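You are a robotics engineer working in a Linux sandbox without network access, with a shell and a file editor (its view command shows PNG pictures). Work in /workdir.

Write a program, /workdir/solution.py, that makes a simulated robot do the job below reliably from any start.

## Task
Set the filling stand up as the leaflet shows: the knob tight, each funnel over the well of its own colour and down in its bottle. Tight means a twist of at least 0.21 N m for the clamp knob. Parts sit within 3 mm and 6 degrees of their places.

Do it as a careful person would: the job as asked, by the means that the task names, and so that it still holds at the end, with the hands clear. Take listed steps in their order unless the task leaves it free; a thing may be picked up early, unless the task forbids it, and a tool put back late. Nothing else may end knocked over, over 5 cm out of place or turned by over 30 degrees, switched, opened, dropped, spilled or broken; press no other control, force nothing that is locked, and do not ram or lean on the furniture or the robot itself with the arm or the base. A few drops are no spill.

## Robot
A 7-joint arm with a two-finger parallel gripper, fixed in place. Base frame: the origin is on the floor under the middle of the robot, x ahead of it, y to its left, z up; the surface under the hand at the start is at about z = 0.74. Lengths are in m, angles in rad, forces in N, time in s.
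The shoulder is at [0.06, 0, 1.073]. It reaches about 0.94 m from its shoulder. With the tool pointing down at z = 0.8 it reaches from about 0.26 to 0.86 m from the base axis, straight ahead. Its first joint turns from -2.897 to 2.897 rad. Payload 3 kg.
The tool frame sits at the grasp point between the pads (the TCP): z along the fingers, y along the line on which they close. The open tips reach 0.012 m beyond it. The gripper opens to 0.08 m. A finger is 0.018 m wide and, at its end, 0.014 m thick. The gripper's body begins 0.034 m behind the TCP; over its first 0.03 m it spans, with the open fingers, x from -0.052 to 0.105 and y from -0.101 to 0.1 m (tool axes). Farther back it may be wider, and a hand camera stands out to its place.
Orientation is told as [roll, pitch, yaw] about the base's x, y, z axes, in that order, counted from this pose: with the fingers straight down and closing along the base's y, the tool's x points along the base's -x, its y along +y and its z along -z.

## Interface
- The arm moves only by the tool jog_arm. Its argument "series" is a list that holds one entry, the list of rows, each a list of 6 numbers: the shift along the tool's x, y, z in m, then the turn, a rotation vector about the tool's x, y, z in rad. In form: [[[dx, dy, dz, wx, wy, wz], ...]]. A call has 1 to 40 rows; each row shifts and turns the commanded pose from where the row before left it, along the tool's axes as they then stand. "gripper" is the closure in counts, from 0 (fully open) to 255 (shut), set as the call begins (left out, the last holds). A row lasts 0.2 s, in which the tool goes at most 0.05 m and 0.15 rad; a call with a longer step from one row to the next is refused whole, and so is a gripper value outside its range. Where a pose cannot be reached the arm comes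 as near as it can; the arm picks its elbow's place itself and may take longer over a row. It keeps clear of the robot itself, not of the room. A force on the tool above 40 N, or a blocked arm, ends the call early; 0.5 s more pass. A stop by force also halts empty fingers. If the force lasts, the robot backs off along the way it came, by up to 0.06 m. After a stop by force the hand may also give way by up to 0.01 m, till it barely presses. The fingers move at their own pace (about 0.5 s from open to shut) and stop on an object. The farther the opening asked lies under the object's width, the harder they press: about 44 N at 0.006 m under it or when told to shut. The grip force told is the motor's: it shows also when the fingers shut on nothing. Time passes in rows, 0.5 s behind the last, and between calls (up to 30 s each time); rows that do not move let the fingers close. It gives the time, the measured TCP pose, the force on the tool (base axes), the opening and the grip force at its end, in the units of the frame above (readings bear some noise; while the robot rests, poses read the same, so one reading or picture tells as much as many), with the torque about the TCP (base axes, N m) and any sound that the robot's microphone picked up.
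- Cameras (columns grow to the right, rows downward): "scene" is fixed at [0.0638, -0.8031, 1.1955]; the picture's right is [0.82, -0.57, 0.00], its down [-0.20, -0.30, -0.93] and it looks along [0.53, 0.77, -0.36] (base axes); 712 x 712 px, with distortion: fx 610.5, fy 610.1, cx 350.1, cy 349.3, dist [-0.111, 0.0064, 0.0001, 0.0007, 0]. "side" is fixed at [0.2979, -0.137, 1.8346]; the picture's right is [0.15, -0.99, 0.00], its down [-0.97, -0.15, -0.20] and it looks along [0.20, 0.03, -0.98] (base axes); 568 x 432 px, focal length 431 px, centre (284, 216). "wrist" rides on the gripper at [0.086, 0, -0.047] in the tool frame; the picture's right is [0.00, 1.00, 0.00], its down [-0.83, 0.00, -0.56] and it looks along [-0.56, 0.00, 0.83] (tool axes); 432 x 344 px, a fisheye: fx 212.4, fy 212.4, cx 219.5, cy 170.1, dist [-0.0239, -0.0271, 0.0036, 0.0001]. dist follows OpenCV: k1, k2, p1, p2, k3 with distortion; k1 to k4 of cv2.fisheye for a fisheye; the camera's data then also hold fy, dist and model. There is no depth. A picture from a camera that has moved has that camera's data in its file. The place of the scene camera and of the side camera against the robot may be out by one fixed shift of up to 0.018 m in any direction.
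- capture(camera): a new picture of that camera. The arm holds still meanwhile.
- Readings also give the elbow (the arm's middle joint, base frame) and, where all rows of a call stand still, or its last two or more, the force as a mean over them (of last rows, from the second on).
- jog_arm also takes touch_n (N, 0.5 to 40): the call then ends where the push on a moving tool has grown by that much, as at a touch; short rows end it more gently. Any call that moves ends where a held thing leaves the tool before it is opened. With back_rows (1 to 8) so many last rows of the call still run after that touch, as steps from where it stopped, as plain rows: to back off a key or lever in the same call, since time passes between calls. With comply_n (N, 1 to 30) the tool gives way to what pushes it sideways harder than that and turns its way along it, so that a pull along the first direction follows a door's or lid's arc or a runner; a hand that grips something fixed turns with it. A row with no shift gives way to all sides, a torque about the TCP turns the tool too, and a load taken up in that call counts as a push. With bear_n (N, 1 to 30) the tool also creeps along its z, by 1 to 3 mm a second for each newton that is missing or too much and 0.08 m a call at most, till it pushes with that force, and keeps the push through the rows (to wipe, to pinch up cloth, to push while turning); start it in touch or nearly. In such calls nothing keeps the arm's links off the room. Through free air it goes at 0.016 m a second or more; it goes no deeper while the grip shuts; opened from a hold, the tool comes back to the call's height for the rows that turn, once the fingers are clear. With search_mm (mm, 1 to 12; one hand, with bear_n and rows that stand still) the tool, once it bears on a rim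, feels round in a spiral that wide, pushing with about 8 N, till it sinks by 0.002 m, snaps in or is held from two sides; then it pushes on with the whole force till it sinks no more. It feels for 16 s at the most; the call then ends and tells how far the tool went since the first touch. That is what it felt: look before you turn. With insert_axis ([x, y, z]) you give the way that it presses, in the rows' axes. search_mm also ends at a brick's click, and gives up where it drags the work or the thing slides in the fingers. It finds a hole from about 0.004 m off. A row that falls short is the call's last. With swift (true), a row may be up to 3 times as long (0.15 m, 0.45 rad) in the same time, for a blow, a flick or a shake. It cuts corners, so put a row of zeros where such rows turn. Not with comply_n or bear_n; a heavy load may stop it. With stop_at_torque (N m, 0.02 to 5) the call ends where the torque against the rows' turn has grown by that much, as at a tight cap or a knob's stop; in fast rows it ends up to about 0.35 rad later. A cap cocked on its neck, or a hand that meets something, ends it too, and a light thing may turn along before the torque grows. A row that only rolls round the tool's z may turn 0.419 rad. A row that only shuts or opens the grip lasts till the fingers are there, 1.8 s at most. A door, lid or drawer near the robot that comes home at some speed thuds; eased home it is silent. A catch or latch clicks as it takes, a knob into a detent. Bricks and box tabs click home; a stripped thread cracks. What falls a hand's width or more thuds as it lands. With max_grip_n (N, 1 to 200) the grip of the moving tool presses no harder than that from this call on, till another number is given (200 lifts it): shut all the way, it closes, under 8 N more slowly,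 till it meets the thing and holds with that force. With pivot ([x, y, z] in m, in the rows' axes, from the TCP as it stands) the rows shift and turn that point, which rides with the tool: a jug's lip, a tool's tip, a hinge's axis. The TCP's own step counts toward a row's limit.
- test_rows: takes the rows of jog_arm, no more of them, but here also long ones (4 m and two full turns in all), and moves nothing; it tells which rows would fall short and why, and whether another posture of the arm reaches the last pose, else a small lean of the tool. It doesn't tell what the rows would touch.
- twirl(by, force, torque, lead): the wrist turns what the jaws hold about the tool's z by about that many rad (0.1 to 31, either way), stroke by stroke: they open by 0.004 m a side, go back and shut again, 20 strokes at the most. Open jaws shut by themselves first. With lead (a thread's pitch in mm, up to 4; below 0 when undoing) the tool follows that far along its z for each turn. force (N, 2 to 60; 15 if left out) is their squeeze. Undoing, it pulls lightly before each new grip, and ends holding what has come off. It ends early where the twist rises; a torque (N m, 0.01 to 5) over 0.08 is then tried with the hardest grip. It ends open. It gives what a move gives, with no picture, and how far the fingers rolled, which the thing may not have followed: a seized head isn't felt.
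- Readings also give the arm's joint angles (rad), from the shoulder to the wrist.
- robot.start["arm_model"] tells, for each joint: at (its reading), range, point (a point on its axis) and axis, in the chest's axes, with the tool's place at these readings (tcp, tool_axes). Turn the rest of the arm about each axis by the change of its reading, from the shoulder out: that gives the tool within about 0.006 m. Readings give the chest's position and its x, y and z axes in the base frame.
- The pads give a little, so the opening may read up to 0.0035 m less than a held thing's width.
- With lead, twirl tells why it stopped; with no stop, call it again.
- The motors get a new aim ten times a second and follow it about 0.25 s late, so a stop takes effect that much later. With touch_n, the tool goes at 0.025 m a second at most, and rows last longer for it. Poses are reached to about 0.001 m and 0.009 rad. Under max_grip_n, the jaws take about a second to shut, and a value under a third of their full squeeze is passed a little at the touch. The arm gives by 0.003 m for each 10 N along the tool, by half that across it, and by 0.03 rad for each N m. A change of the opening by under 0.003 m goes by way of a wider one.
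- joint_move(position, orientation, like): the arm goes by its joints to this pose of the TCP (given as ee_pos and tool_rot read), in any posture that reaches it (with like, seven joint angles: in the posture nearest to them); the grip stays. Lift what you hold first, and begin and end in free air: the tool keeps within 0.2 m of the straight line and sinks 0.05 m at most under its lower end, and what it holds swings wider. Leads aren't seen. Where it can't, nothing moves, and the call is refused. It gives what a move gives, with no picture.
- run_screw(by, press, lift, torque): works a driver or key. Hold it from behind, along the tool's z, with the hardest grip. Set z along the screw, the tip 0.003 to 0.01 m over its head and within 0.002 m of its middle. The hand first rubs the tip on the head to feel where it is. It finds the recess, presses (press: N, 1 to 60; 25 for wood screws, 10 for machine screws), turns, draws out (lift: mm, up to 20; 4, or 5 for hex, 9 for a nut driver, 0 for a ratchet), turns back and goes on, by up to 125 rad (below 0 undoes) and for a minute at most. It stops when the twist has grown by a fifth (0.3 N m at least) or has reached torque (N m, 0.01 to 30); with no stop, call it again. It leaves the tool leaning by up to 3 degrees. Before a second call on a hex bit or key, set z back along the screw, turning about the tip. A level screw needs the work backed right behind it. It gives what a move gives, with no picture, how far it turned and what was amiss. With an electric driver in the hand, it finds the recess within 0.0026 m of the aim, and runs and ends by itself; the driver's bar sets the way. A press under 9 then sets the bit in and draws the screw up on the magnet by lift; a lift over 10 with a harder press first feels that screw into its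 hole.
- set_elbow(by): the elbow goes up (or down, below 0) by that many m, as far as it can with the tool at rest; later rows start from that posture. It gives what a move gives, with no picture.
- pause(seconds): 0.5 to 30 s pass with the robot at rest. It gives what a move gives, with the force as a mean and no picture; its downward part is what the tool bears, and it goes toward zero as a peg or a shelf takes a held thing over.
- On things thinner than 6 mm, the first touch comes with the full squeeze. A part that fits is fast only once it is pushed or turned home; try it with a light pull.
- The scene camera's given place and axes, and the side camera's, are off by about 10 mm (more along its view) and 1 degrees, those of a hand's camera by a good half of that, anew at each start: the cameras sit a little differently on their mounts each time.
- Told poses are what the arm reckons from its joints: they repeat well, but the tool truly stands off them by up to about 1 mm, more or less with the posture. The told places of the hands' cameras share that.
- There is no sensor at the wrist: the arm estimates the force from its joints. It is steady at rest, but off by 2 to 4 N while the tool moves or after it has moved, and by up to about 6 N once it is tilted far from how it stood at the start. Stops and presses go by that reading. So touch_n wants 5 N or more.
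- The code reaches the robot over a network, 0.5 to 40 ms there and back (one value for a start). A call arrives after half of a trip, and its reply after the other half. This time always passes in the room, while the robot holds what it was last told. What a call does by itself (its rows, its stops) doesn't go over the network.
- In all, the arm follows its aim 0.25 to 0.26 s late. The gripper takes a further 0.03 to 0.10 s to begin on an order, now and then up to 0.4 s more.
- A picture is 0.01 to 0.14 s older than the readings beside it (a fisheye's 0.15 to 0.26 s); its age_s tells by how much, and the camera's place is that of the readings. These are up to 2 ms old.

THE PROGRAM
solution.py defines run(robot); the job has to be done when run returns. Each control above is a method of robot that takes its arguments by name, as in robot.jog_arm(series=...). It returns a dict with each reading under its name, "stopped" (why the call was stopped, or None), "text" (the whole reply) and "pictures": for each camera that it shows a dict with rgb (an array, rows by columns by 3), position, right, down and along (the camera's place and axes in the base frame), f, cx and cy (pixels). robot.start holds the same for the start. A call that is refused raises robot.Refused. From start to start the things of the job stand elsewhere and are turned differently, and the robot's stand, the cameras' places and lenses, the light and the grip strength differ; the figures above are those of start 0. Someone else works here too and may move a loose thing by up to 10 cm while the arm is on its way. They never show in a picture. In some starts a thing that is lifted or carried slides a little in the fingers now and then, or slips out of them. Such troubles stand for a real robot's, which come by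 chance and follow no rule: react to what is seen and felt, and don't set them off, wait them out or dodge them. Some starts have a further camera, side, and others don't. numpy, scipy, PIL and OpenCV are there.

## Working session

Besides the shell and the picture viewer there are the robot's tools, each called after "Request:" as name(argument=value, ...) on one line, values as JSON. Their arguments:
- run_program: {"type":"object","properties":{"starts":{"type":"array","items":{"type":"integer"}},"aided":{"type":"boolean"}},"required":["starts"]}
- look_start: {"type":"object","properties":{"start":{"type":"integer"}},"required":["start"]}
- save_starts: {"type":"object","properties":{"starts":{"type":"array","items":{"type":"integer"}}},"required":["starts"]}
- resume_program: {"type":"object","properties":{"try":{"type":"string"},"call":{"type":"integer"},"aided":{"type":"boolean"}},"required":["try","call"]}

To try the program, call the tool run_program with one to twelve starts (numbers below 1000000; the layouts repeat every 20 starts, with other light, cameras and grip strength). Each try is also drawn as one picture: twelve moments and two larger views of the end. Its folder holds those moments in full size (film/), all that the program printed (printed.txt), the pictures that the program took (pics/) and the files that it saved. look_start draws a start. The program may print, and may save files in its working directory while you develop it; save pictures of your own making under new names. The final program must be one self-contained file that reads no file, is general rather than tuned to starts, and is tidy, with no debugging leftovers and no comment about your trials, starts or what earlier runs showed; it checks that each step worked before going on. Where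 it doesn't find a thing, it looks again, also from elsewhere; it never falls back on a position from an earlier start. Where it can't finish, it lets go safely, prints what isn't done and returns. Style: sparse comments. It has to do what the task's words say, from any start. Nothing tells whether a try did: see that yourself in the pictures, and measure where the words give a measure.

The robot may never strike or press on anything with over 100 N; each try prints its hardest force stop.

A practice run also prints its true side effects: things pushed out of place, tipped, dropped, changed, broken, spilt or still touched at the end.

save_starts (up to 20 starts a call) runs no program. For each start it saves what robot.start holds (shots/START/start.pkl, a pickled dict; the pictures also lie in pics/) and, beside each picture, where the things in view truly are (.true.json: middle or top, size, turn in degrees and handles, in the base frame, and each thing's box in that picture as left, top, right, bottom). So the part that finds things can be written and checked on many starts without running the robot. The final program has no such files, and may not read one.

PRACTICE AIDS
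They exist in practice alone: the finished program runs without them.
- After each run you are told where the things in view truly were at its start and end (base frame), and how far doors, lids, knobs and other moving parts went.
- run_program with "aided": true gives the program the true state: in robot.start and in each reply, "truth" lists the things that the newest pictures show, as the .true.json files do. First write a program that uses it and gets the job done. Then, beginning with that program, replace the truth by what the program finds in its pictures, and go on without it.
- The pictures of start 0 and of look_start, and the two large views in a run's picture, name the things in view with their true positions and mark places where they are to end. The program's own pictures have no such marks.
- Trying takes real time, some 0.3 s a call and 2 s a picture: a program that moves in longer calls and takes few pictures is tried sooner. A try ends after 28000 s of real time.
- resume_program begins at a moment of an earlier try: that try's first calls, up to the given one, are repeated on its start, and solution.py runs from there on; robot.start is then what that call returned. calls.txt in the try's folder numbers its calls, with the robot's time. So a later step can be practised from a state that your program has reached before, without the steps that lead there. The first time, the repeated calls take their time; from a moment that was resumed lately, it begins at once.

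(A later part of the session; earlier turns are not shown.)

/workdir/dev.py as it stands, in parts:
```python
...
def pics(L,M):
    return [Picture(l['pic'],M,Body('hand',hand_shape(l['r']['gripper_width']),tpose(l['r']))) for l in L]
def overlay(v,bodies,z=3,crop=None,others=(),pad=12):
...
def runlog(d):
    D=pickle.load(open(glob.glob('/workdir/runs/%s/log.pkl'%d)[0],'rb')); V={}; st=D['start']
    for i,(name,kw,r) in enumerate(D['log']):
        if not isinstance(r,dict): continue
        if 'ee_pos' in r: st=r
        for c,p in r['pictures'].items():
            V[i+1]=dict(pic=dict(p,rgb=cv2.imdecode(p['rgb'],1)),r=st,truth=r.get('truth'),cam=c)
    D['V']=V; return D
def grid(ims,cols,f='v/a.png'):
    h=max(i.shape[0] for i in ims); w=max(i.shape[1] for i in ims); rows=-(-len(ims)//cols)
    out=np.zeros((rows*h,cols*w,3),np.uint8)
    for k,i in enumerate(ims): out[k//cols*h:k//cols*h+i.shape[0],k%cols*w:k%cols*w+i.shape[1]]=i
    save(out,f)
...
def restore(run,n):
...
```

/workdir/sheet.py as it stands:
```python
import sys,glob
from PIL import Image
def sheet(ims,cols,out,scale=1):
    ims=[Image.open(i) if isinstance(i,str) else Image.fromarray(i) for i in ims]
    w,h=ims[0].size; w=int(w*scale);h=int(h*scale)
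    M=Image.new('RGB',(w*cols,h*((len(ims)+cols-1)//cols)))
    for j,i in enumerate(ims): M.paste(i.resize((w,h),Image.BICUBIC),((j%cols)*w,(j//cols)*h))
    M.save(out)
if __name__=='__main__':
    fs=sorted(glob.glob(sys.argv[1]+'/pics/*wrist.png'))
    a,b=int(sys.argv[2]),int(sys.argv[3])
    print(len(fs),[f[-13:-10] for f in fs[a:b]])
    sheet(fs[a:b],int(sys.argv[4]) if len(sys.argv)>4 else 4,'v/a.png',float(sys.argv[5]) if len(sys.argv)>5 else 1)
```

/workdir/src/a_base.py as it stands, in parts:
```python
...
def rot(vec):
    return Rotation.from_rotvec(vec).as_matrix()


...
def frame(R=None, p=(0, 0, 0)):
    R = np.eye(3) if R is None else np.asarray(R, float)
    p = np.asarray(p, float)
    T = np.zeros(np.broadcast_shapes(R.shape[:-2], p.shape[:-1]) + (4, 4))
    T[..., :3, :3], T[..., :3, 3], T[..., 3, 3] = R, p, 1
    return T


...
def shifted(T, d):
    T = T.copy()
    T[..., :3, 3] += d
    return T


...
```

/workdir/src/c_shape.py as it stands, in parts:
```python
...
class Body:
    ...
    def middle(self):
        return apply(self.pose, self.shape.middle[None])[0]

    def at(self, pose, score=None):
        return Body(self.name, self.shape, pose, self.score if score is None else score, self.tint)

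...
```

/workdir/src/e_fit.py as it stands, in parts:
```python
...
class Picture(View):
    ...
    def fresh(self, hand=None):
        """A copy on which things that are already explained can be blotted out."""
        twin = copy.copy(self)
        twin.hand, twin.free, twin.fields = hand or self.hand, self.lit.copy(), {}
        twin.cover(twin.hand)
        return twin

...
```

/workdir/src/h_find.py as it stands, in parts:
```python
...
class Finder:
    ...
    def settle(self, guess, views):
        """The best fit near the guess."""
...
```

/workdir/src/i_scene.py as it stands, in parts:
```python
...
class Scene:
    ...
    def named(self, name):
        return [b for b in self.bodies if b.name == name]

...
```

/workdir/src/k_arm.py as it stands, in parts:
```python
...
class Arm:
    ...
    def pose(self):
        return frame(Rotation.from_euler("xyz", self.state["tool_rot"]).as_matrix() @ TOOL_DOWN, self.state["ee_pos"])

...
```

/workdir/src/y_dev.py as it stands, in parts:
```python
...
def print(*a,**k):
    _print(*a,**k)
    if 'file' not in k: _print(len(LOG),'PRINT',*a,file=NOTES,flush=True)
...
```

View /workdir/v/a.png

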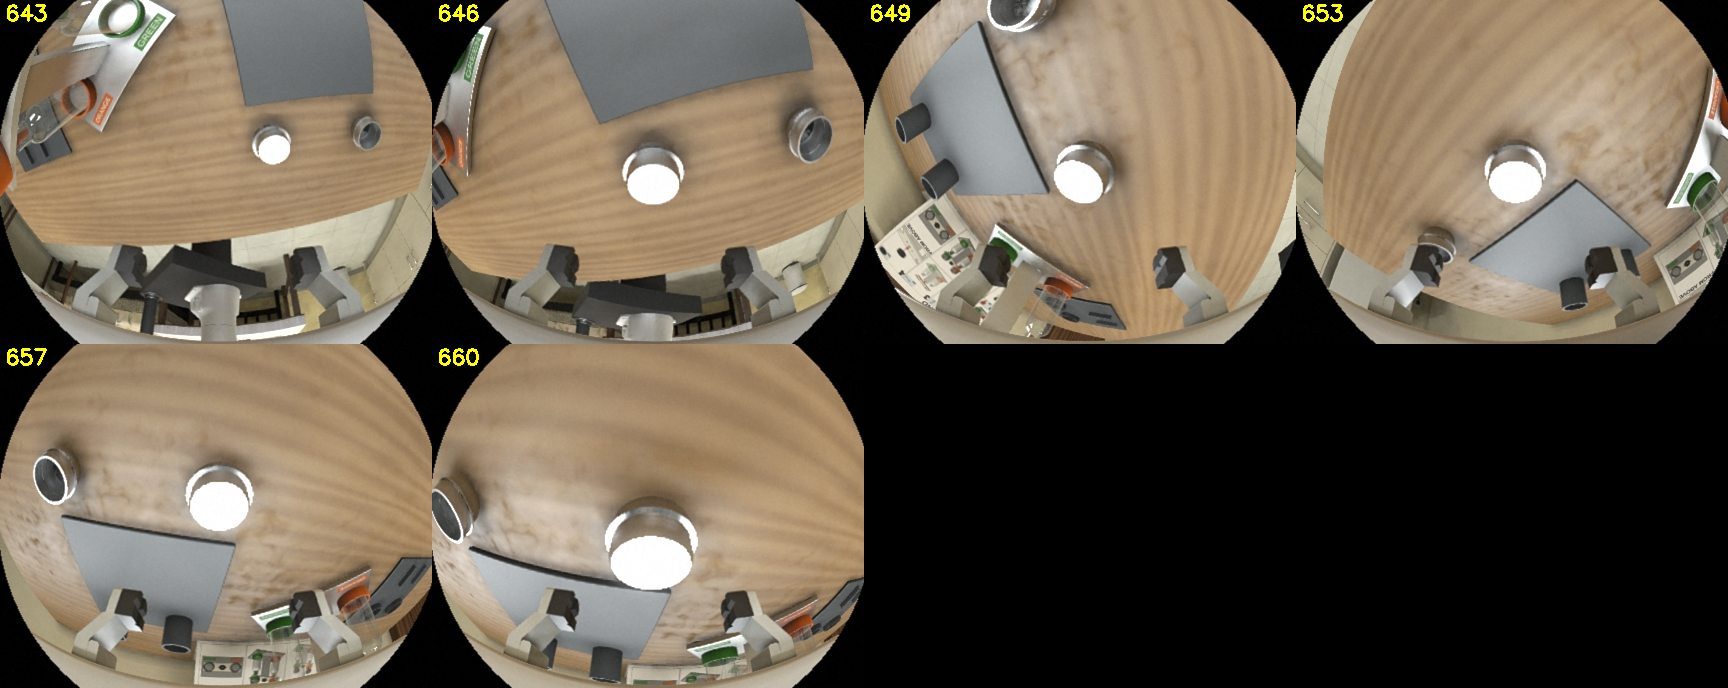

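```bash
cd /workdir && cat src/h_find.py src/e_fit.py
```

```text
def resting(shape, tilt, yaw=0.0):
    """A turned part's pose on level ground at the origin, with its axis tilted by so much."""
    R = rot_z(yaw) @ rot([0, tilt, 0])
    return frame(R, -(R @ shape.middle) * [1, 1, 0] - UP * (shape.skin(0.002) @ R[2]).min())


class Kind:
    """How a thing is looked for: a larger one by a round key at some heights, a turned part at some tilts."""

    def __init__(self, name, shape, least, key=None, heights=(0,), tilts=None):
        self.name, self.shape, self.least, self.key, self.rests = name, shape, least, key, tilts or heights
        self.sure = 0.2 if shape.clear else 0.4


SIDE = np.pi / 2
KINDS = {k.name: k for k in (
    Kind("stand", STAND, 0.42, key=(tube(26.2, 30.2, 12, 30, 0), WELL_X, 0)),
    Kind("tube board", TUBE_BOARD, 0.36, key=(tube(20.2, 24.3, 8, 64, 0), 0.055, 0.0795)),
    Kind("ring board", RING_BOARD, 0.36, key=(tube(27.6, 31, 8, 22, 0), 0.0543, 0.049)),
    Kind("bridge", BRIDGE, 0.42, key=(Lathe([(20, 0, 1), (20, 10, 1)]), WELL_X, 0), heights=(0.02, 0, 0.04)),
    Kind("funnel", FUNNEL, 0.35, tilts=(0, 1.27, np.pi)),
    Kind("cup", CUP, 0.42, tilts=(0, np.pi, 1.35)),
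    Kind("knob", KNOB, 0.4, tilts=(0, np.pi, SIDE, 0.6)),
    Kind("bottle", BOTTLE, 0.28, tilts=(0, SIDE)))}
FINE, COARSE = Tile(0.048, 32), Tile(0.048, 22)


def find_leaflet(cloud):
    """The leaning sheet, as the plane that holds most of the raised points."""
    P = cloud[np.abs(cloud[:, 2] - TABLE_LEVEL - 0.16) < 0.12] - UP * TABLE_LEVEL
    best = (40, None)
    for yaw in np.radians(np.arange(0, 360, 0.5)) if len(P) else ():
        Q = P @ rot_z(yaw)
        foot = Q[:, 1] - Q[:, 2] * np.tan(LEAN)
        y = (np.argmax(np.histogram(foot, 400, (0, 2))[0]) + 0.5) * 0.005
        on = np.abs(foot - y) < 0.005
        if on.sum() > best[0]:
            place = np.percentile(Q[on, 0], [1, 99]).mean(), foot[on].mean(), TABLE_LEVEL
            best = (on.sum(), frame(rot_z(yaw)) @ frame(None, place))
    return None if best[1] is None else Body("leaflet", LEAFLET, best[1])


def find_table(views, leaflet):
    """The table top as a slab; its four edges are sought around the leaflet, which stands at the back."""
    spans = ((1, np.arange(-0.95, -0.4, 0.003), (-0.4, 0.4)), (1, np.arange(0.1, 0.4, 0.003), (-0.5, 0.5)),
             (0, np.arange(-1.2, -0.3, 0.003), (-0.45, 0.1)), (0, np.arange(0.3, 1.2, 0.003), (-0.45, 0.1)))

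    def edge(pose, k, offsets, span):
        P = np.zeros((len(offsets), 40, 3))
        P[..., k], P[..., 1 - k] = offsets[:, None], np.linspace(*span, 40)
        P, total, count = apply(pose, P), 0.0, 20.0
        for v in views:
            uv, n = v.across(P, pose[:3, 1 - k])
            f = sample(v.canvas(False), uv) * (norm(P - v.eye) < 0.8)[..., None]
            total, count = total + (f[..., :2] * probe(n)).sum((1, 2)), count + f[..., 2].sum(1)
        score = total / count
        return score.max(), offsets[np.argmax(score)] if score.max() > 0.12 else offsets[np.argmin(np.abs(offsets))]

    poses = frame(leaflet.pose[:3, :3] @ rot_z(np.radians(np.arange(-9, 9.1, 0.75))), (*leaflet.pose[:2, 3], TABLE_LEVEL))
    pose = max(poses, key=lambda T: edge(T, *spans[0])[0])
    front, back, left, right = (edge(pose, *s)[1] for s in spans)
    return Body("table", Shape(Block((right - left, back - front, 0.04), (0, 0, -0.02), step=0.008)),
                pose @ frame(None, ((left + right) / 2, (front + back) / 2, 0)))


def spread_over(table, step, inset):
    x, y = (np.linspace(-h, h, int(np.ceil(2 * h / step)) + 1) for h in table.shape.hi[:2] - inset)
    return apply(table.pose, np.stack(np.meshgrid(x, y, [0.0]), -1).reshape(-1, 3))


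def swing(kind, spot, views, level):
    """The larger thing, turned about the place where its key was seen till its outline fits best."""
    _, x, y = kind.key
    P, D = kind.shape.edges(100 * UP)
    flat = np.flatnonzero(np.abs(D[:, 2]) < 0.5)
    P, D = (a[flat[::len(flat) // 200 + 1]] for a in (P, D))
    turns = frame(rot_z(np.radians(np.arange(0, 360, 2))), (*spot[:2], level))
    poses = np.concatenate([turns @ frame(None, (s * x, -y, 0)) for s in (-1, 1)])
    score = sum(v.response(apply(poses, P), D @ np.swapaxes(poses[:, :3, :3], 1, 2), sigma=1.0).mean(1) for v in views)
    return Body(kind.name, kind.shape, poses[np.argmax(score)], score.max() / len(views))


def tint(views, P, others=()):
    """Above 0 where the points look green, below 0 where they look orange."""
    colours = np.concatenate([sample(v.rgb, v.project(P[v.sees(P, others)])) for v in views]).astype(float)
    return np.mean((colours[:, 1] - colours[:, 0]) / (colours[:, :2].sum(1) + 20)) if len(colours) else 0.0


def wells_tint(stand, views):
    return [tint(views, apply(stand.pose, circle(0.0282, 0.029, 0.006, x)[0])) for x in (-WELL_X, WELL_X)]


def funnel_tint(funnel, views, others=()):
    return tint(views, apply(funnel.pose, np.concatenate([circle(0.028, z, 0.01)[0] for z in (0.058, 0.068, 0.078)])), others)


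def leeway(body, shift, turn):
    """The ways in which a thing at rest may be off its supposed pose."""
    if KINDS[body.name].key:
        return freedom((shift, shift, 0.001), (0, 0, turn))
    return np.vstack([freedom((shift, shift, 0.004)), freedom((0, 0, 0), (turn, turn, 0), body.pose[:3, :3])])


def lengthwise(body, views, others):
    """The likeliest places of a lying bottle along its own axis, for either way round."""
    shifts = np.outer(np.arange(-0.12, 0.12, 0.0015), body.pose[:3, 2])
    for turned in (body, body.at(body.pose @ frame(rot([np.pi, 0, 0]), 2 * body.shape.middle))):
        outlines = [(v, *v.outline(turned, others)) for v in views]
        score = sum(v.response(P + shifts[:, None], D, True, 1.0).sum(1) / norm(body.middle - v.eye) for v, P, D in outlines)
        yield body.at(shifted(turned.pose, shifts[np.argmax(score)]))


class Finder:
    def __init__(self, views, known=(), table=None):
        self.canvases, self.known = [v.fresh() for v in views], []
        for v in self.canvases if table else ():
            v.wipe(table)
        for body in known:
            self.explain(body)

    def explain(self, body):
        self.known.append(body)
        solid = Body("", Shape(*body.shape.parts[1:]), body.pose) if "board" in body.name else body
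        for v in self.canvases:
            v.wipe(body)
            v.cover(solid)

    def views(self, point, most=5):
        return facing(self.canvases, point, most)

    def clashes(self, body):
        skin = apply(body.pose, body.shape.skin(0.012))
        return skin[:, 2].min() < TABLE_LEVEL - 0.006 or any(b.sdf(skin).min() < -0.006 or body.sdf(b.middle[None])[0] < 0
                                                             for b in self.known if body.shape.clear or not b.shape.clear)

    def vivid(self, centres):
        """The places near which something strongly green or orange is still unexplained."""
        votes = np.zeros(len(centres))
        for v in self.canvases:
            red = v.log[..., 0] - v.log[..., 1]
            y, x = np.nonzero(cv2.erode(((red < -0.12) | (red > 0.38)) * v.free, np.ones((2, 2))))
            P = v.on_level(np.c_[x, y][::len(x) // 2000 + 1], TABLE_LEVEL + 0.04)
            votes += (np.abs(P[:, None, :2] - centres[:, :2]).max(2) < 0.08).sum(0) > 5
        return centres[votes >= min(2, len(self.canvases))]

    def spotted(self, P, bright):
        """For each row of points, the share of the views that show a spot near one of them."""
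        total, count = 0.0, 8.0
        for v in self.canvases:
            far, uv = norm(P - v.eye), v.project(P)
            weight = (sample(blur(v.free.astype(np.float32), 3), uv) * (far < 0.6) / far ** 2).mean(1)
            miss = np.where(sample(v.lit, uv) > 0, sample(v.spots(bright), uv) * far / v.f[0], 1).min(1)
            total, count = total + weight * np.exp(-(miss / (0.025 if bright else 0.005)) ** 4), count + weight
        return total / count

    def peaks(self, centres, height, bright):
        """The few places near the centres over which the views agree on a spot."""
        P = (centres[:, None] + Tile(0.048, 12 if bright else 20).shifts).reshape(-1, 3)
        score, found = self.spotted(P[:, None] + UP * height, bright), []
        for k in np.argsort(-score)[:600]:
            if score[k] > 0.12 and len(found) < 4 and all(norm(P[k] - p) > 0.06 for p in found):
                found.append(P[k])
        return np.reshape(found, (-1, 3))

    def key_guesses(self, kind, height, centres):
        key = Body("", Shape(kind.key[0]), frame(None, UP * height))
        spots = [(s.middle, self.views(s.middle, 4)) for s in candidates([key], self.canvases, centres, FINE, 8)]
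        swung = [swing(kind, p, views, TABLE_LEVEL + height) for p, views in spots if views]
        return sorted(swung, key=lambda b: -b.score)[:3]

    def guesses(self, kind, tilt, centres):
        if kind.name == "knob" and not tilt:
            return [Body("knob", KNOB, frame(None, p + 0.004 * UP)) for p in self.peaks(centres, 0.022, False)]
        if kind.name == "bottle":
            centres = self.peaks(centres, 0.045 if tilt else 0.118, True)
            centres = (centres[:, None] + Tile(0.09, 2 if tilt else 1).shifts).reshape(-1, 3)
        yaws = np.radians(np.arange(0, 180, 5) if kind.name == "bottle" else np.arange(0, 360, 15)) if 0 < tilt < np.pi else [0]
        pose = shifted(resting(kind.shape, tilt), UP * 0.003)
        bodies = [Body(kind.name, kind.shape, frame(rot_z(a)) @ pose) for a in yaws]
        return candidates(bodies, self.canvases, centres, FINE if len(yaws) == 1 else COARSE, 5, 5 if len(yaws) == 1 else 4)

    def settle(self, guess, views):
        """The best fit near the guess."""
        upright = abs(guess.pose[2, 2]) > 0.9
        turn = 0.02 if KINDS[guess.name].key else 0.15 if guess.name in ("cup", "knob") or not upright else 0.01
        body = fit(guess, views, leeway(guess, 0.003, turn), self.known, tries=200, rounds=4)
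        if body.name == "bottle" and not upright and body.score > 0.1:
            others = [fit(b, views, leeway(b, 0.002, 0.03), self.known, tries=120, rounds=3)
                      for b in lengthwise(body, views, self.known)]
            body = max(others + [body], key=lambda b: b.score)
        if body.name == "bridge":
            askew = fit(body, views, freedom((0.004, 0.004, 0.007), (0.2, 0.08, 0.04), body.pose[:3, :3]), self.known, tries=300)
            body = askew if askew.score > body.score + 0.04 else body
        if body.name == "stand":
            orange, green = wells_tint(body, views)
            body = body.at(body.pose @ frame(rot_z(np.pi * (orange > green))), body.score * (abs(orange - green) > 0.1))
        if body.name == "funnel":
            body.tint = funnel_tint(body, views, self.known)
            body.score *= not -0.15 < body.tint < 0.04
        body.score *= min(1, 2 * shown(body, views, self.known) / (shown(body, views) + 0.01)) * (not self.clashes(body))
        return body

    def judge(self, guess):
        """Fits the guess; a bottle's highlight and a knob's hole count towards its score."""
        views = self.views(guess.middle)
        body = self.settle(guess, views) if views else guess.at(guess.pose, 0.0)
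        upright = abs(body.pose[2, 2]) > 0.9
        if body.score > 0.05 and body.name == "bottle":
            line = apply(body.pose, np.outer([0.118] if upright else np.arange(0.01, 0.13, 0.015), UP))
            body.score += 0.3 * self.spotted(line[None] + UP * 0.02 * (not upright), True)[0]
        if body.score > 0.05 and body.name == "knob" and upright:
            body.score += 0.3 * self.spotted(body.middle[None, None] + 0.009 * UP, False)[0]
        return body

    def pin(self, part, others):
        """The part's exact pose in close views, at its supposed place or next to it."""
        views, place = self.canvases, part.middle * [1, 1, 0]
        self.known += others
        for v in views:
            for body in others:
                v.wipe(body, [part])
        guesses = [part] + [b for b in candidates([part.at(shifted(part.pose, -place))], views, [place], FINE, 1)
                            if norm(b.middle - part.middle) > 0.004]
        if part.name == "knob":
            guesses.append(part.at(part.pose @ frame(rot([np.pi, 0, 0]), 0.024 * UP)))
        best = max((self.settle(g, views) for g in guesses), key=lambda b: b.score)
        if norm(best.middle - part.middle) > 0.004:
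            best = max(best, self.settle(best, views), key=lambda b: b.score)
        if part.name != "bridge" and best.pose[2, 2] > 0.98 and best.score > 0.1:
            plumb = best.at(nudge(best.pose, best.middle, np.r_[0, 0, 0, rotvec(turn_between(best.pose[:3, 2], UP))]))
            plumb = refine(plumb, views, leeway(plumb, 0.002, 0), self.known, (1.2, 1.0, 0.8))
            if best.pose[2, 2] > 0.9985 or plumb.score > support(best, views, self.known) - 0.015:
                best = plumb.at(plumb.pose, best.score)
        return best

    def find(self, name, centres, count=1):
        kind, pool, found = KINDS[name], [], []
        centres = np.c_[centres[:, :2], np.full(len(centres), TABLE_LEVEL)]
        if name == "funnel":
            centres = self.vivid(centres)
        for rest in kind.rests:
            pool += [self.judge(g) for g in (self.key_guesses if kind.key else self.guesses)(kind, rest, centres)]
            pool.sort(key=lambda b: -b.score)
            note("pool", *pool[:4]) if len(centres) < 60 else None
            sure = kind.least if rest == kind.rests[-1] else kind.least + 0.1
            for body in pool:
                if body.score > sure and len(found) < count and not self.clashes(body) and \
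                        all(norm(body.middle - f.middle) > 0.04 for f in found):
                    found.append(body)
                    self.explain(body)
            if len(found) == count:
                break
        return found


def sample(image, uv, mode=cv2.INTER_LINEAR):
    flat = np.asarray(uv, np.float32).reshape(-1, 2)
    n = len(flat)
    maps = np.resize(flat, (n // 1024 + 1, 1024, 2)) if n else np.zeros((1, 1, 2), np.float32)
    out = cv2.remap(image, maps, None, mode, borderMode=cv2.BORDER_CONSTANT)
    return out.reshape((-1,) + image.shape[2:])[:n].reshape(uv.shape[:-1] + image.shape[2:])


def blur(image, sigma):
    return cv2.GaussianBlur(image, (0, 0), sigma)


def gradient(image):
    return [cv2.Sobel(image, cv2.CV_32F, 1 - k, k, scale=1 / 8) for k in (0, 1)]


def probe(n):
    """What an edge with the normal n looks like in a picture's field."""
    return np.stack([n[..., 0] ** 2 - n[..., 1] ** 2, 2 * n[..., 0] * n[..., 1]], -1)


class Picture(View):
    """A view made ready for finding edges; `hand` is the gripper as it stood."""

    def __init__(self, pic, mount, hand):
        super().__init__(pic, mount)
        self.hand, self.fields = hand, {}
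        self.log = blur(np.log(self.rgb.astype(np.float32) + 25), 0.6)
        y, x = np.mgrid[:self.h, :self.w]
        lit = (x > 2) & (y > 2) & (x < self.w - 3) & (y < self.h - 3)
        if self.fisheye:
            lit &= np.hypot(x - self.c[0], y - self.c[1]) < self.f[0] - 4
        self.lit = self.free = lit.astype(np.uint8)
        self.grain = float(np.sqrt(np.median(sum(g * g for g in gradient(self.log)).mean(2)[lit])))

    def contrast(self):
        """Edge direction as a doubled-angle vector, near unit length on a plain edge."""
        gx, gy = gradient(self.log)
        flow = blur(np.dstack([(gx * gx - gy * gy).mean(2), (2 * gx * gy).mean(2), (gx * gx + gy * gy).mean(2)]), 0.7)
        return flow[..., :2] / (flow[..., 2:] + (2 * self.grain + 0.006) ** 2)

    def shimmer(self):
        """The same for the faint, thin edges of glass, measured against the texture around them."""
        tones = np.dstack([self.log.mean(2), 2.5 * (self.log[..., 2] - self.log[..., 0])])
        gx, gy = (g - 0.8 * blur(g, 2) for g in gradient(tones))
        energy = (gx * gx + gy * gy).sum(2) + 1e-7
        flow = np.dstack([(gx * gx - gy * gy).sum(2), (2 * gx * gy).sum(2)])
        flow /= (energy + 4 * np.exp(blur(np.log(energy), 6)) + 100 * energy * blur(energy, 1))[..., None]
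        return 2.5 * (flow - 0.9 * blur(flow, 3.5))

    def spots(self, bright):
        """For each pixel, how far off the nearest white highlight is, or the nearest dark dot on grey."""
        if (bright, "spots") not in self.fields:
            if bright:
                white = blur(self.rgb.min(2).astype(np.float32), 0.6)
                marked = white > np.maximum(cv2.morphologyEx(white, cv2.MORPH_OPEN, np.ones((17, 17))) + 55, 160)
            else:
                ring = (np.abs(np.hypot(*np.mgrid[-4:5, -4:5]) - 4) < 0.5).astype(np.uint8)
                grey = self.log.mean(2)
                marked = (cv2.erode(grey, ring) > grey + 0.12) & (blur(np.ptp(self.log, axis=2), 2) < 0.27)
            marked = marked * cv2.erode(self.free, np.ones((3, 3)))
            self.fields[bright, "spots"] = np.minimum(cv2.distanceTransform(1 - marked, cv2.DIST_L2, 3), 500)
        return self.fields[bright, "spots"]

    def field(self, clear, sigma=0):
        if (clear, sigma) not in self.fields:
            self.fields[clear, sigma] = blur(self.field(clear), sigma) if sigma else \
                ((self.shimmer() if clear else self.contrast()) * self.free[..., None]).astype(np.float32)
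        return self.fields[clear, sigma]

    def fresh(self, hand=None):
        """A copy on which things that are already explained can be blotted out."""
        twin = copy.copy(self)
        twin.hand, twin.free, twin.fields = hand or self.hand, self.lit.copy(), {}
        twin.cover(twin.hand)
        return twin

    def cover(self, body):
        uv = np.stack(np.meshgrid(np.arange(1, self.w + 1, 3), np.arange(1, self.h + 1, 3)), -1)
        far = self.eye + self.rays(uv).reshape(-1, 3) * (norm(body.middle - self.eye) + body.shape.reach)
        hidden = body.hides(self.eye, far, 0.002).reshape(uv.shape[:2]).astype(np.uint8)
        self.free[cv2.dilate(np.kron(hidden, np.ones((3, 3), np.uint8)), np.ones((3, 3)))[:self.h, :self.w] > 0] = 0
        self.fields = {}

    def wipe(self, body, others=()):
        P, D = self.outline(body, others)
        ends = np.stack([self.project(P + s * D) for s in (-0.0045, 0.0045)], 1)
        cv2.polylines(self.free, np.round(ends[(ends > -100).all((1, 2))]).astype(np.int32), False, 0, 4)
        self.fields = {}

    def canvas(self, clear):
        """The field with even streaks taken out, and beside it where it can be trusted."""
        if (clear, "canvas") not in self.fields:
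            free, flow = self.free.astype(np.float32)[..., None], self.field(clear)
            self.fields[clear, "canvas"] = blur(np.dstack([flow - 0.7 * blur(flow, 5) * free, free]), 0.8)
        return self.fields[clear, "canvas"]

    def sees(self, P, others=()):
        seen = sample(self.lit, self.project(P), cv2.INTER_NEAREST) > 0
        for body, slack in [(self.hand, 0.002)] + [(b, 0.001) for b in others]:
            k = np.flatnonzero(seen)
            if len(k):
                seen[k] = ~body.hides(self.eye, P[k], slack)
        return seen

    def outline(self, body, others=()):
        P, D = body.shape.edges(apply(inv(body.pose), self.eye[None])[0])
        P, D = apply(body.pose, P), D @ body.pose[:3, :3].T
        keep = self.sees(P, others) & (norm(np.cross(D, unit(P - self.eye))) > 0.3)
        return P[keep], D[keep]

    def across(self, P, D):
        uv = self.project(P)
        t = unit(self.project(P + 0.0003 * D) - uv)
        return uv, t[..., ::-1] * [-1, 1]

    def response(self, P, D, clear=False, sigma=0):
        uv, n = self.across(P, D)
        return (sample(self.field(clear, sigma), uv) * probe(n)).sum(-1)

    def nearest_edge(self, uv, n, spread, clear):
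        s = np.arange(-8, 8.01, 0.5)
        along = n[:, None, None, ::-1] * [-1, 1] * np.array([-1.2, 0, 1.2])[:, None]
        line = uv[:, None, None] + s[:, None, None] * n[:, None, None] + along
        if clear:
            g, noise = np.maximum((sample(self.field(True), line).mean(2) * probe(n)[:, None]).sum(2), 0), 0.5
        else:
            g = (np.gradient(sample(self.log, line, cv2.INTER_CUBIC).mean(2), 0.5, axis=1) ** 2).mean(2)
            g, noise = np.sqrt(g), 2 * self.grain + 0.01
        g = np.sqrt(ndimage.gaussian_filter1d(g * g, 0.6, axis=1))
        a, b, c = g[:, :-2], g[:, 1:-1], g[:, 2:]
        strength = b * b / (b * b + noise ** 2) * ((b > a) & (b >= c))
        at = s[1:-1] + 0.25 * (a - c) / np.minimum(a - 2 * b + c, -1e-9) * (strength > 0)
        k = np.argmax(strength * b ** 0.3 * np.exp(-0.5 * (at / spread) ** 2), 1)
        rows = np.arange(len(uv))
        return at[rows, k], strength[rows, k] * sample(self.free, uv, cv2.INTER_NEAREST)


def nudge(pose, pivot, twist):
    """The pose turned about `pivot` and shifted, by twists (shift, rotation vector) in the base axes."""
    R = rot(twist[..., 3:])
    return frame(R, pivot - R @ pivot + twist[..., :3]) @ pose


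def freedom(shift, turn=(0, 0, 0), axes=np.eye(3)):
    """The twists by which a pose is uncertain, one row for each way."""
    rows = [np.r_[s * a, 0, 0, 0] for s, a in zip(shift, axes.T) if s]
    return np.array(rows + [np.r_[0, 0, 0, t * a] for t, a in zip(turn, axes.T) if t]).reshape(-1, 6)


def support(body, views, others=()):
    """How well the pictures bear the body's outline out, from about 0 to 1."""
    total, count = 0.0, 30.0
    for v in views:
        P, D = v.outline(body, others)
        if len(P):
            pixels = 0.003 * v.f[0] / max(norm(body.middle - v.eye), 0.2)
            total += pixels * v.response(P, D, body.shape.clear).sum()
            count += pixels * (0.3 + 0.7 * sample(v.free, v.project(P), cv2.INTER_NEAREST)).sum()
    return total / count


def shown(body, views, others=()):
    """The share of the body's outline that the pictures can show."""
    whole = sum(len(body.shape.edges(apply(inv(body.pose), v.eye[None])[0])[0]) for v in views)
    return sum(len(v.outline(body, others)[0]) for v in views) / (whole + 1)


def search(body, views, ways, others=(), tries=400, rounds=5, points=260):
    """Random search, narrowing round by round, for the pose whose outline lies on edges."""
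    rng = np.random.default_rng(0)
    mean, cov, pivot = np.zeros(len(ways)), np.eye(len(ways)), body.middle
    best = body
    for turn in range(rounds):
        x = rng.multivariate_normal(mean, cov, tries * (2 if turn == 0 else 1))
        x[0] = mean
        moves = nudge(np.eye(4), pivot, x @ ways)
        back = moves @ body.pose @ inv(best.pose)
        curves = [(v,) + v.outline(best, others) for v in views]
        stride = max(1, sum(len(c[1]) for c in curves) // points)
        score = -0.003 * (x * x).sum(1)
        total = max(1, sum(len(c[1][::stride]) for c in curves))
        spread = np.sqrt(np.diag(cov)) @ np.abs(ways)
        for v, P, D in curves:
            if len(P):
                pixels = (spread[:3].max() + 0.5 * spread[3:].max() * body.shape.reach) * v.f[0] / norm(pivot - v.eye)
                sigma = 2.0 if pixels > 7 else 1.0 if pixels > 2.5 else 0
                turned = D[::stride] @ np.swapaxes(back[:, :3, :3], 1, 2)
                score += v.response(apply(back, P[::stride]), turned, body.shape.clear, sigma).sum(1) / total
        order = np.argsort(-score)[:tries // 16]
        mean = x[order[0]] if turn < 2 else x[order[:8]].mean(0)
        d = x[order] - mean
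        cov = 0.7 * d.T @ d / len(d) + 0.08 * cov
        best = body.at(nudge(body.pose, pivot, mean @ ways))
    return best


def pull(body, view, ways, others, spread):
    """Normal equations for the steps along the ways that bring the outline onto the nearest edges."""
    P, D = view.outline(body, others)
    if len(P) < 5:
        return np.zeros((len(ways), len(ways) + 1))
    uv, n = view.across(P, D)
    off, strength = view.nearest_edge(uv, n, spread, body.shape.clear)
    flow = ways[:, None, :3] + np.cross(ways[:, None, 3:], P - body.middle)
    J = ((view.project(P + 0.01 * flow) - uv) * n).sum(-1) / 0.01
    return J * strength / (1 + (off / (0.7 * spread)) ** 2) ** 2 @ np.c_[J.T, off]


def refine(body, views, ways, others=(), spreads=(2.5, 1.8, 1.2, 1.0, 0.8)):
    x, start, pivot = np.zeros(len(ways)), body.pose, body.middle
    for spread in spreads:
        N = 2 * np.c_[np.eye(len(ways)), -x] + sum(pull(body, v, ways, others, spread) for v in views)
        x = x + 1.2 * np.linalg.solve(N[:, :-1], N[:, -1])
        body = body.at(nudge(start, pivot, x @ ways))
    body.score = support(body, views, others)
    return body


def fit(body, views, ways, others=(), **effort):
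    return refine(search(body, views, ways, others, **effort), views, ways, others)
```

```bash
cd /workdir && cat dev.py | head -80; cat t52.py; cat replay.py; cat src/c_shape.py | sed -n 1,183p
```

```text
import pickle,glob,time,sys,os,json
for f in sorted(glob.glob('/workdir/src/[a-w]_*.py')): exec(compile(open(f).read(),f,'exec'))
from sheet import sheet
np.set_printoptions(precision=4,suppress=True,linewidth=200)
def load(i):
    f=glob.glob(f'/workdir/runs/00[56]_start{i}/log.pkl')[0] if isinstance(i,int) else i+'/log.pkl'
    return pickle.load(open(f,'rb'))
def tpose(r): return frame(Rotation.from_euler('xyz',r['tool_rot']).as_matrix()@TOOL_DOWN,r['ee_pos'])
def truth(D,k=None):
    T={}
    for t in D['start']['truth']: T[(t['name'],tuple(t['centre']))]=t
    for l in D['log'][:k]:
        for t in l['truth'] or []: T.setdefault((t['name'],tuple(t['centre'])),t)
    return list(T.values())
M0=frame(rot([-0.0028,0.0047,-0.0078]),[-0.0062,-0.00423,-0.01358])
def rect(v,o,ex,ey,xr,yr,res=0.00025,grid=0.01):
    xs=np.arange(xr[0],xr[1],res); ys=np.arange(yr[1],yr[0],-res)
    P=np.array(o)+xs[None,:,None]*np.array(ex)+ys[:,None,None]*np.array(ey)
    uv=v.project(P).astype(np.float32)
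    im=cv2.remap(v.rgb,uv[...,0],uv[...,1],cv2.INTER_CUBIC)
    if grid:
        for gx in np.arange(np.ceil(xr[0]/grid-1e-6),xr[1]/grid):
            for gy in np.arange(np.ceil(yr[0]/grid-1e-6),yr[1]/grid):
                c=(int(round((gx*grid-xr[0])/res)),int(round((yr[1]-gy*grid)/res)))
                cv2.drawMarker(im,c,(255,0,255) if gx==0 or gy==0 else (0,255,255),cv2.MARKER_CROSS,5,1)
    return im
def save(im,f='v/a.png'): cv2.imwrite(f,im[...,::-1])
def pics(L,M):
    return [Picture(l['pic'],M,Body('hand',hand_shape(l['r']['gripper_width']),tpose(l['r']))) for l in L]
def overlay(v,bodies,z=3,crop=None,others=(),pad=12):
    im=cv2.resize(v.rgb,None,fx=z,fy=z,interpolation=cv2.INTER_CUBIC); U=[]
    for b in bodies:
        P,D=v.outline(b,[o for o in others if o is not b]); uv=(v.project(P)+0.5)*z-0.5; U.append(uv)
        for u in uv: cv2.circle(im,(int(round(u[0]*4)),int(round(u[1]*4))),4 if z>2 else 1,(255,0,255),-1,cv2.LINE_AA,2)
    if crop:
        U=np.concatenate(U)
        if not len(U): return np.zeros((crop,crop,3),np.uint8)
        c=(U.min(0)+U.max(0))/2; s=(U.max(0)-U.min(0)).max()+pad*z
        A=np.array([[crop/s,0,crop/2-c[0]*crop/s],[0,crop/s,crop/2-c[1]*crop/s]])
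        im=cv2.warpAffine(cv2.resize(v.rgb,None,fx=z,fy=z,interpolation=cv2.INTER_CUBIC),A,(crop,crop),flags=cv2.INTER_LINEAR)
        for u in U@A[:,:2].T+A[:,2]: cv2.circle(im,(int(round(u[0]*4)),int(round(u[1]*4))),4,(255,0,255),-1,cv2.LINE_AA,2)
    return im
def yawof(T): return np.degrees(np.arctan2(T[1,0],T[0,0]))
def geofit(build,p0,cases,iters=8,name=''):
    """cases: list of (pose, views, ways, others); fits geometry with poses"""
    keys=list(p0); p=np.array([p0[k] for k in keys],float); poses=[c[0] for c in cases]
    def raw(sh,eye):
        cs=[]
        for part,I in zip(sh.parts,sh.inverse):
            P,D=part.edges(apply(I,eye[None])[0]); cs.append((apply(part.pose,P),D@part.pose[:3,:3].T))
        return join(cs)
    for it in range(iters):
        sp=max(0.9,2.2-0.3*it)
        sh=build(**dict(zip(keys,p))); shs=[build(**dict(zip(keys,p+0.002*np.eye(len(p))[k]))) for k in range(len(p))]
        N=len(p)+sum(len(c[2]) for c in cases); H=np.eye(N)*0.5; g=np.zeros(N); o=len(p)
        for ci,(T0,views,ways,others) in enumerate(cases):
            T=poses[ci]; b=Body('',sh,T)
            for v in views:
                eye=apply(inv(T),v.eye[None])[0]; P,D=raw(sh,eye); W=apply(T,P); D=D@T[:3,:3].T
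                k=~sh.hides(eye,P)&v.sees(W,others)&(norm(np.cross(D,unit(W-v.eye)))>0.3)
                R=[raw(s,eye)[0] for s in shs]
                if k.sum()<5 or any(len(r)!=len(P) for r in R): continue
                W,D=W[k],D[k]; uv,n=v.across(W,D); off,st=v.nearest_edge(uv,n,sp,sh.clear)
                J=np.zeros((len(W),N))
                for j,r in enumerate(R): J[:,j]=((v.project(apply(T,r[k]))-uv)*n).sum(-1)/0.002
                flow=ways[:,None,:3]+np.cross(ways[:,None,3:],W-b.middle)
                J[:,o:o+len(ways)]=((v.project(W+0.01*flow)-uv)*n).sum(-1).T/0.01
                w=st/(1+(off/(0.7*sp))**2)**2; H+=J.T@(w[:,None]*J); g+=J.T@(w*off)
            o+=len(ways)
        x=np.linalg.solve(H,g)*1.3; p+=x[:len(p)]; o=len(p)
        for ci,c in enumerate(cases):
            poses[ci]=nudge(poses[ci],Body('',sh,poses[ci]).middle,x[o:o+len(c[2])]@c[2]); o+=len(c[2])
    sd=np.sqrt(np.diag(np.linalg.inv(H)))[:len(p)]*0.4
    print(name,' '.join('%s=%.2f(%.2f)'%t for t in zip(keys,p,sd)))
    for T,c in list(zip(poses,cases))[:6]: print('   ',(T[:3,3]-c[0][:3,3])*1000,round(yawof(T)-yawof(c[0]),2))
    return build(**dict(zip(keys,p))),poses
def mountfit(cases,M,iters=6,intr=False):
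    """cases: [body, views, ways]"""
    allv={id(v):v for c in cases for v in c[1]}.values()
    for it in range(iters):
from dev import *
run='024_start55'; D=runlog(run); V=D['V']; job=restore(run,604); ims=[]
cs=[]
def note(*a): print(*a)
for k in (606,609):
    job.arm.state=V[k]['r']; view=Picture(V[k]['pic'],job.arm.mount,job.arm.hand()); job.held.pose=job.arm.pose@job.grip
    c=job.in_hand(view); cs.append(c)
    b=job.held.at(job.grip); g=slid(b,[c],-1)
    ims+=[overlay(c,[b],crop=500,pad=30),overlay(c,[b.at(g)],crop=500,pad=30),cv2.resize(c.rgb,(500,398))]
grid(ims,3)
"""replay.py RUN N : replays the run's own solution.py on its log up to call N; saves runs/RUN/state_N.pkl"""
import sys,pickle,os,cv2,numpy as np,types
class Halt(BaseException): pass
class R:
    class Refused(Exception): pass
    def __init__(s,D,n): s.D=D; s.start=D['start']; s.i=0; s.n=n
    def __getattr__(s,name):
        def call(**kw):
            if s.i>=min(s.n,len(s.D['log'])): raise Halt
            nm,k,r=s.D['log'][s.i]; s.i+=1
            assert nm==name,(s.i,nm,name)
            if isinstance(r,str): raise s.Refused(r)
            r=dict(r); r['pictures']={c:dict(p,rgb=cv2.imdecode(p['rgb'],1)) for c,p in r['pictures'].items()}
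            return r
        return call
def dump(job,D):
    B=job.scene.bodies
    return dict(start=D['start'],mount=job.arm.mount,state=job.arm.state,table=(job.scene.table.pose,job.scene.table.shape.hi),
        bodies=[(b.name,b.pose,b.score,b.tint,b in job.fitted) for b in B],held=B.index(job.held) if job.held else None,grip=job.grip)
if __name__=='__main__':
    run,n=sys.argv[1],int(sys.argv[2]); d='/workdir/runs/'+run
    D=pickle.load(open(d+'/log.pkl','rb')); os.makedirs('/tmp/rp',exist_ok=True); os.chdir('/tmp/rp')
    M=types.ModuleType('M'); exec(open(d+'/solution.py').read(),M.__dict__)
    job=M.Job(R(D,n))
    try: job.run()
    except (Halt,M.Lost) as e: print('halt',repr(e))
    pickle.dump(dump(job,D),open(d+'/state_%d.pkl'%n,'wb'))


def segment(a, b, step):
    a, b = np.array(a, float), np.array(b, float)
    n = int(norm(b - a) / step + 0.7) or 1
    s = (np.arange(n)[:, None] + 0.5) / n
    return a + s * (b - a), np.tile(unit(b - a), (n, 1))


def circle(r, z, step, x=0.0):
    n = max(10, int(round(2 * np.pi * r / step)))
    a = 2 * np.pi * (np.arange(n) + 0.5) / n
    c, s = np.cos(a), np.sin(a)
    return np.c_[x + r * c, r * s, np.full(n, z)], np.c_[-s, c, np.zeros(n)]


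def join(curves):
    curves = list(curves) + [(np.zeros((0, 3)),) * 2]
    return tuple(np.concatenate(c) for c in zip(*curves))


class Block:
    """A box, with round holes (x, radius) along its z."""

    def __init__(self, size, at, turn=(0, 0, 0), holes=(), step=0.004):
        self.hi = np.array(size) / 2
        self.lo, self.pose, self.holes, self.step = -self.hi, frame(rot(turn), at), holes, step
        curves = []
        for k in range(3):
            for signs in ((1, 1, 1), (1, 1, -1), (1, -1, 1), (1, -1, -1)):
                a = np.roll(signs, k) * self.hi
                curves.append(segment(a, a - 2 * self.hi * np.eye(3)[k], step))
        curves += [circle(r, z, step / 2, x) for x, r in holes for z in (self.lo[2], self.hi[2])]
        self.creases = join(curves)

    def sdf(self, P):
        q = np.abs(P) - self.hi
        d = norm(np.maximum(q, 0)) + np.minimum(q.max(-1), 0)
        for x, r in self.holes:
            d = np.maximum(d, r - np.hypot(P[..., 0] - x, P[..., 1]))
        return d

    def edges(self, eye):
        return self.creases

    def skin(self, step):
        ticks = [np.linspace(-h, h, int(np.ceil(2 * h / step)) + 1) for h in self.hi]
        P = np.stack(np.meshgrid(*ticks), -1).reshape(-1, 3)
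        return P[np.abs(self.sdf(P)) < 1e-6]


class Lathe:
    """A turned solid: outer and inner profiles (r, z, sharp) in mm, each from the foot up."""

    CELL, PAD = 0.0004, 0.02

    def __init__(self, outer, inner=(), at=(0, 0, 0), step=0.003):
        nodes = np.array(list(outer) + list(inner)[::-1], float)
        self.outer, self.pose, self.step = nodes[:len(outer), :2] / 1000, frame(None, at), step
        self.creases = join(circle(r / 1000, z / 1000, step) for r, z, sharp in nodes if sharp)
        poly = nodes[:, :2] / 1000
        if not inner:
            poly = np.vstack([poly, poly[::-1] * [-1, 1]])
        self.radius = poly[:, 0].max()
        self.lo = np.array([-self.radius, -self.radius, poly[:, 1].min()])
        self.hi = np.array([self.radius, self.radius, poly[:, 1].max()])
        self.corner = np.array([self.radius + self.PAD, self.hi[2] + self.PAD])
        G = np.stack(np.meshgrid(np.arange(0, self.corner[0] + self.CELL, self.CELL),
                                 np.arange(self.lo[2] - self.PAD, self.corner[1] + self.CELL, self.CELL),
                                 indexing="ij"), -1)
        d, inside = np.inf, False
        for a, b in zip(poly, np.roll(poly, -1, 0)):
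            e = b - a + 1e-12
            s = np.clip((G - a) @ e / (e @ e), 0, 1)
            d = np.minimum(d, norm(G - a - s[..., None] * e))
            inside ^= ((a[1] > G[..., 1]) != (b[1] > G[..., 1])) & (G[..., 0] < a[0] + (G[..., 1] - a[1]) * e[0] / e[1])
        self.table = np.where(inside, -d, d)

    def sdf(self, P):
        r, z = np.hypot(P[..., 0], P[..., 1]), P[..., 2]
        rc, zc = np.minimum(r, self.corner[0]), np.clip(z, self.lo[2] - self.PAD, self.corner[1])
        i, j = (rc / self.CELL + 0.5).astype(int), ((zc - self.lo[2] + self.PAD) / self.CELL + 0.5).astype(int)
        return self.table[i, j] + np.hypot(r - rc, z - zc)

    def edges(self, eye):
        return join([self.creases, self.sides(eye)])

    def sides(self, eye):
        curves, far, way = [], np.hypot(*eye[:2]), np.arctan2(eye[1], eye[0])
        for (r0, z0), (r1, z1) in zip(self.outer, self.outer[1:]):
            if z1 - z0 < 0.002:
                continue
            c = (r0 + (r1 - r0) * (eye[2] - z0) / (z1 - z0)) / max(far, 1e-6)
            for sign in (-1, 1) if abs(c) < 1 else ():
                a = way + sign * np.arccos(c)
                u = np.array([np.cos(a), np.sin(a), 0])
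                curves.append(segment(r0 * u + z0 * UP, r1 * u + z1 * UP, self.step))
        return join(curves)

    def skin(self, step):
        along = np.r_[0, np.cumsum(norm(np.diff(self.outer, axis=0)))]
        s = np.linspace(0, along[-1], int(np.ceil(along[-1] / step)) + 1)
        return join(circle(r, z, step) for r, z in zip(*(np.interp(s, along, c) for c in self.outer.T)))[0]


class Glass(Lathe):
    """A clear turned solid. Only its contour shows."""

    def __init__(self, outer):
        super().__init__(outer)
        slopes = np.diff(self.outer, axis=0)
        faces = np.vstack([(0, -1), slopes[:, ::-1] * [1, -1], (0, 1)])
        rings = []
        for (r, z), (a, b), (c, d) in zip(self.outer, faces, faces[1:]):
            P, D = circle(r, z, self.step)
            out = np.cross(D, UP)
            rings += [(P, D, a * out + b * UP, c * out + d * UP)] * int(a * d > b * c)
        self.rings = [np.concatenate(column) for column in zip(*rings)]

    def edges(self, eye):
        P, D, below, above = self.rings
        below, above = (((eye - P) * n).sum(1) > 0 for n in (below, above))
        turning = below != above
        return join([(P[turning], D[turning]), self.sides(eye)])


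class Shape:
    def __init__(self, *parts):
        self.parts, self.clear = parts, isinstance(parts[0], Glass)
        self.inverse = [inv(p.pose) for p in parts]
        corners = np.concatenate([apply(p.pose, np.where(np.indices((2, 2, 2)).reshape(3, -1).T, p.lo, p.hi))
                                  for p in parts])
        self.lo, self.hi = corners.min(0), corners.max(0)
        self.middle, self.reach = (self.lo + self.hi) / 2, norm(self.hi - self.lo) / 2

    def sdf(self, P):
        return np.min([p.sdf(apply(I, P)) for p, I in zip(self.parts, self.inverse)], 0)

    def skin(self, step):
        return np.concatenate([apply(p.pose, p.skin(step)) for p in self.parts])

    def hides(self, eye, P, slack=-0.0005):
        hidden = np.zeros(len(P), bool)
        if self.clear:
            return hidden
        for part, I in zip(self.parts, self.inverse):
            Q = apply(I, P)
            ray = apply(I, eye[None]) - Q + 1e-12
            a, b = (part.lo - slack - Q) / ray, (part.hi + slack - Q) / ray
            t0, t1 = np.maximum(np.minimum(a, b).max(1), 0), np.minimum(np.maximum(a, b).min(1), 1)
            k = np.flatnonzero((t1 > t0) & ~hidden)
            if len(k):
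                t = t0[k, None] + (t1 - t0)[k, None] * np.linspace(0.01, 0.99, 28)
                hidden[k] = part.sdf(Q[k, None] + t[..., None] * ray[k, None]).min(1) < slack
        return hidden

    def edges(self, eye):
        curves = []
        for part, I in zip(self.parts, self.inverse):
            P, D = part.edges(apply(I, eye[None])[0])
            curves.append((apply(part.pose, P), D @ part.pose[:3, :3].T))
        P, D = join(curves)
        keep = ~self.hides(eye, P)
        return P[keep], D[keep]


class Body:
    def __init__(self, name, shape, pose, score=0.0, tint=0.0):
        self.name, self.shape, self.pose, self.score, self.tint = name, shape, pose, score, tint

    @property
    def middle(self):
        return apply(self.pose, self.shape.middle[None])[0]

    def at(self, pose, score=None):
        return Body(self.name, self.shape, pose, self.score if score is None else score, self.tint)

    def sdf(self, P):
        return self.shape.sdf(apply(inv(self.pose), P))

    def hides(self, eye, P, slack=-0.0005):
        I = inv(self.pose)
        return self.shape.hides(apply(I, eye[None])[0], apply(I, P), slack)
```

```bash
cd /workdir && export OMP_NUM_THREADS=1 OPENBLAS_NUM_THREADS=1 && sed -n 80,140p dev.py | grep -n "def " ; sed -n '/^def runlog/,$p' dev.py; time python3 replay.py 026_start82 644
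```

```text
29:def runlog(d):
37:def grid(ims,cols,f='v/a.png'):
42:def note(*a): pass
43:def tbody(t):
49:def runmount(d,D):
58:def heldcases(runs,name):
def runlog(d):
    D=pickle.load(open(glob.glob('/workdir/runs/%s/log.pkl'%d)[0],'rb')); V={}; st=D['start']
    for i,(name,kw,r) in enumerate(D['log']):
        if not isinstance(r,dict): continue
        if 'ee_pos' in r: st=r
        for c,p in r['pictures'].items():
            V[i+1]=dict(pic=dict(p,rgb=cv2.imdecode(p['rgb'],1)),r=st,truth=r.get('truth'),cam=c)
    D['V']=V; return D
def grid(ims,cols,f='v/a.png'):
    h=max(i.shape[0] for i in ims); w=max(i.shape[1] for i in ims); rows=-(-len(ims)//cols)
    out=np.zeros((rows*h,cols*w,3),np.uint8)
    for k,i in enumerate(ims): out[k//cols*h:k//cols*h+i.shape[0],k%cols*w:k%cols*w+i.shape[1]]=i
    save(out,f)
def note(*a): pass
def tbody(t):
    """true body from a truth entry (upright or nearly so)"""
    n=t['name'].split()[-1]; sh=KINDS[n].shape
    R=rot_z(np.radians(t['yaw']))
    mid=0.1055*UP if n=='stand' else sh.middle
    return Body(n,sh,frame(R,np.array(t['centre'])-R@mid))
def runmount(d,D):
    f=glob.glob('/workdir/runs/%s'%d)[0]+'/mount.npy'
    if 'mount' in D: return D['mount']
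    if os.path.exists(f): return np.load(f)
    ks=[k for k in sorted(D['V']) if D['V'][k]['cam']=='wrist'][:17]
    vs=pics([D['V'][k] for k in ks],np.eye(4)); M,_=calibrate(vs[:14])
    for v in vs: v.remount(M)
    st=tbody([t for t in D['V'][ks[-1]]['truth'] if 'stand' in t['name']][0])
    M=trim(M,[(on_table(st),vs)]); np.save(f,M); return M
def heldcases(runs,name):
    out=[]
    for d in runs:
        D=runlog(d); V=D['V']
        for k in sorted(V):
            r=V[k]['r']; T=tpose(r)
            if r['finger_force']>5:
                ts=[t for t in V[k]['truth'] if name in t['name'] and norm(T[:3,3]-t['centre'])<(0.09 if name=='bottle' else 0.035)]
                if ts: out.append((d,k,ts[0],V[k],D['mount']))
    return out
class _R0:
    def __init__(s,start): s.start=start
def restore(run,n):
    S=pickle.load(open('/workdir/runs/%s/state_%s.pkl'%(run,n),'rb'))
    job=Job(_R0(S['start'])); job.arm.mount=S['mount']; job.arm.state=S['state']
    T,hi=S['table']; table=Body('table',Shape(Block((2*hi[0],2*hi[1],0.04),(0,0,-0.02),step=0.008)),T)
    job.scene=Scene(table,job.arm.kin.shoulder); job.planner=Planner(job.arm.kin,job.scene)
    for name,pose,score,tint_,fitted in S['bodies']:
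        b=Body(name,KINDS[name].shape if name in KINDS else dict(leaflet=LEAFLET,prop=PROP)[name],pose,score,tint_)
        job.scene.bodies.append(b)
        if fitted: job.fitted.append(b)
    job.stand=job.scene.named('stand')[0]
    if S['held'] is not None: job.held=job.scene.bodies[S['held']]; job.grip=S['grip']
    return job
Trying again: the part has slipped
Trying again: the part has slipped
Trying again: the part has slipped
halt Halt()
real	1m43.616s
user	1m42.548s
sys	0m0.517s
```

```bash
cd /workdir && export OMP_NUM_THREADS=1 OPENBLAS_NUM_THREADS=1 && cat > t57.py <<'E'
from dev import *
run='026_start82'; D=runlog(run); V=D['V']; job=restore(run,644)
cup=[b for b in job.scene.named('cup') if abs(b.middle[0]-0.578)<0.02][0]
print(cup.pose, job.scene.level)
ims=[]
for ks in ((646,649,653),):
    vs=[v.fresh() for v in pics([V[k] for k in ks],job.arm.mount)]
    F=Finder(vs,table=job.scene.table)
    up=F.settle(cup,F.canvases)
    fl=F.settle(cup.at(frame(rot([np.pi,0,0]),np.r_[cup.middle[:2],0.74+0.0333])),F.canvases)
    for b in (up,fl):
        print(b.score,b.middle,b.pose[2,2]); ims+=[overlay(v,[b],crop=400) for v in vs]
    vs=[v.fresh() for v in pics([V[k] for k in (657,660)],job.arm.mount)]
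    ims+=[overlay(v,[fl],crop=400) for v in vs]+[overlay(vs[1],[fl.at(shifted(fl.pose,[0,0,0]))],crop=400)*0]
grid(ims,3)
E
python3 t57.py
```

```text
[[ 0.9986  0.0023  0.0536  0.5769]
 [ 0.0016  0.9973 -0.0731  0.2409]
 [-0.0536  0.0731  0.9959  0.7361]
 [ 0.      0.      0.      1.    ]] 0.74
0.6253542728939391 [0.5774 0.2387 0.7536] 0.9962712719296881
0.6388460722822208 [0.5779 0.2389 0.7589] -0.999901420552775
```

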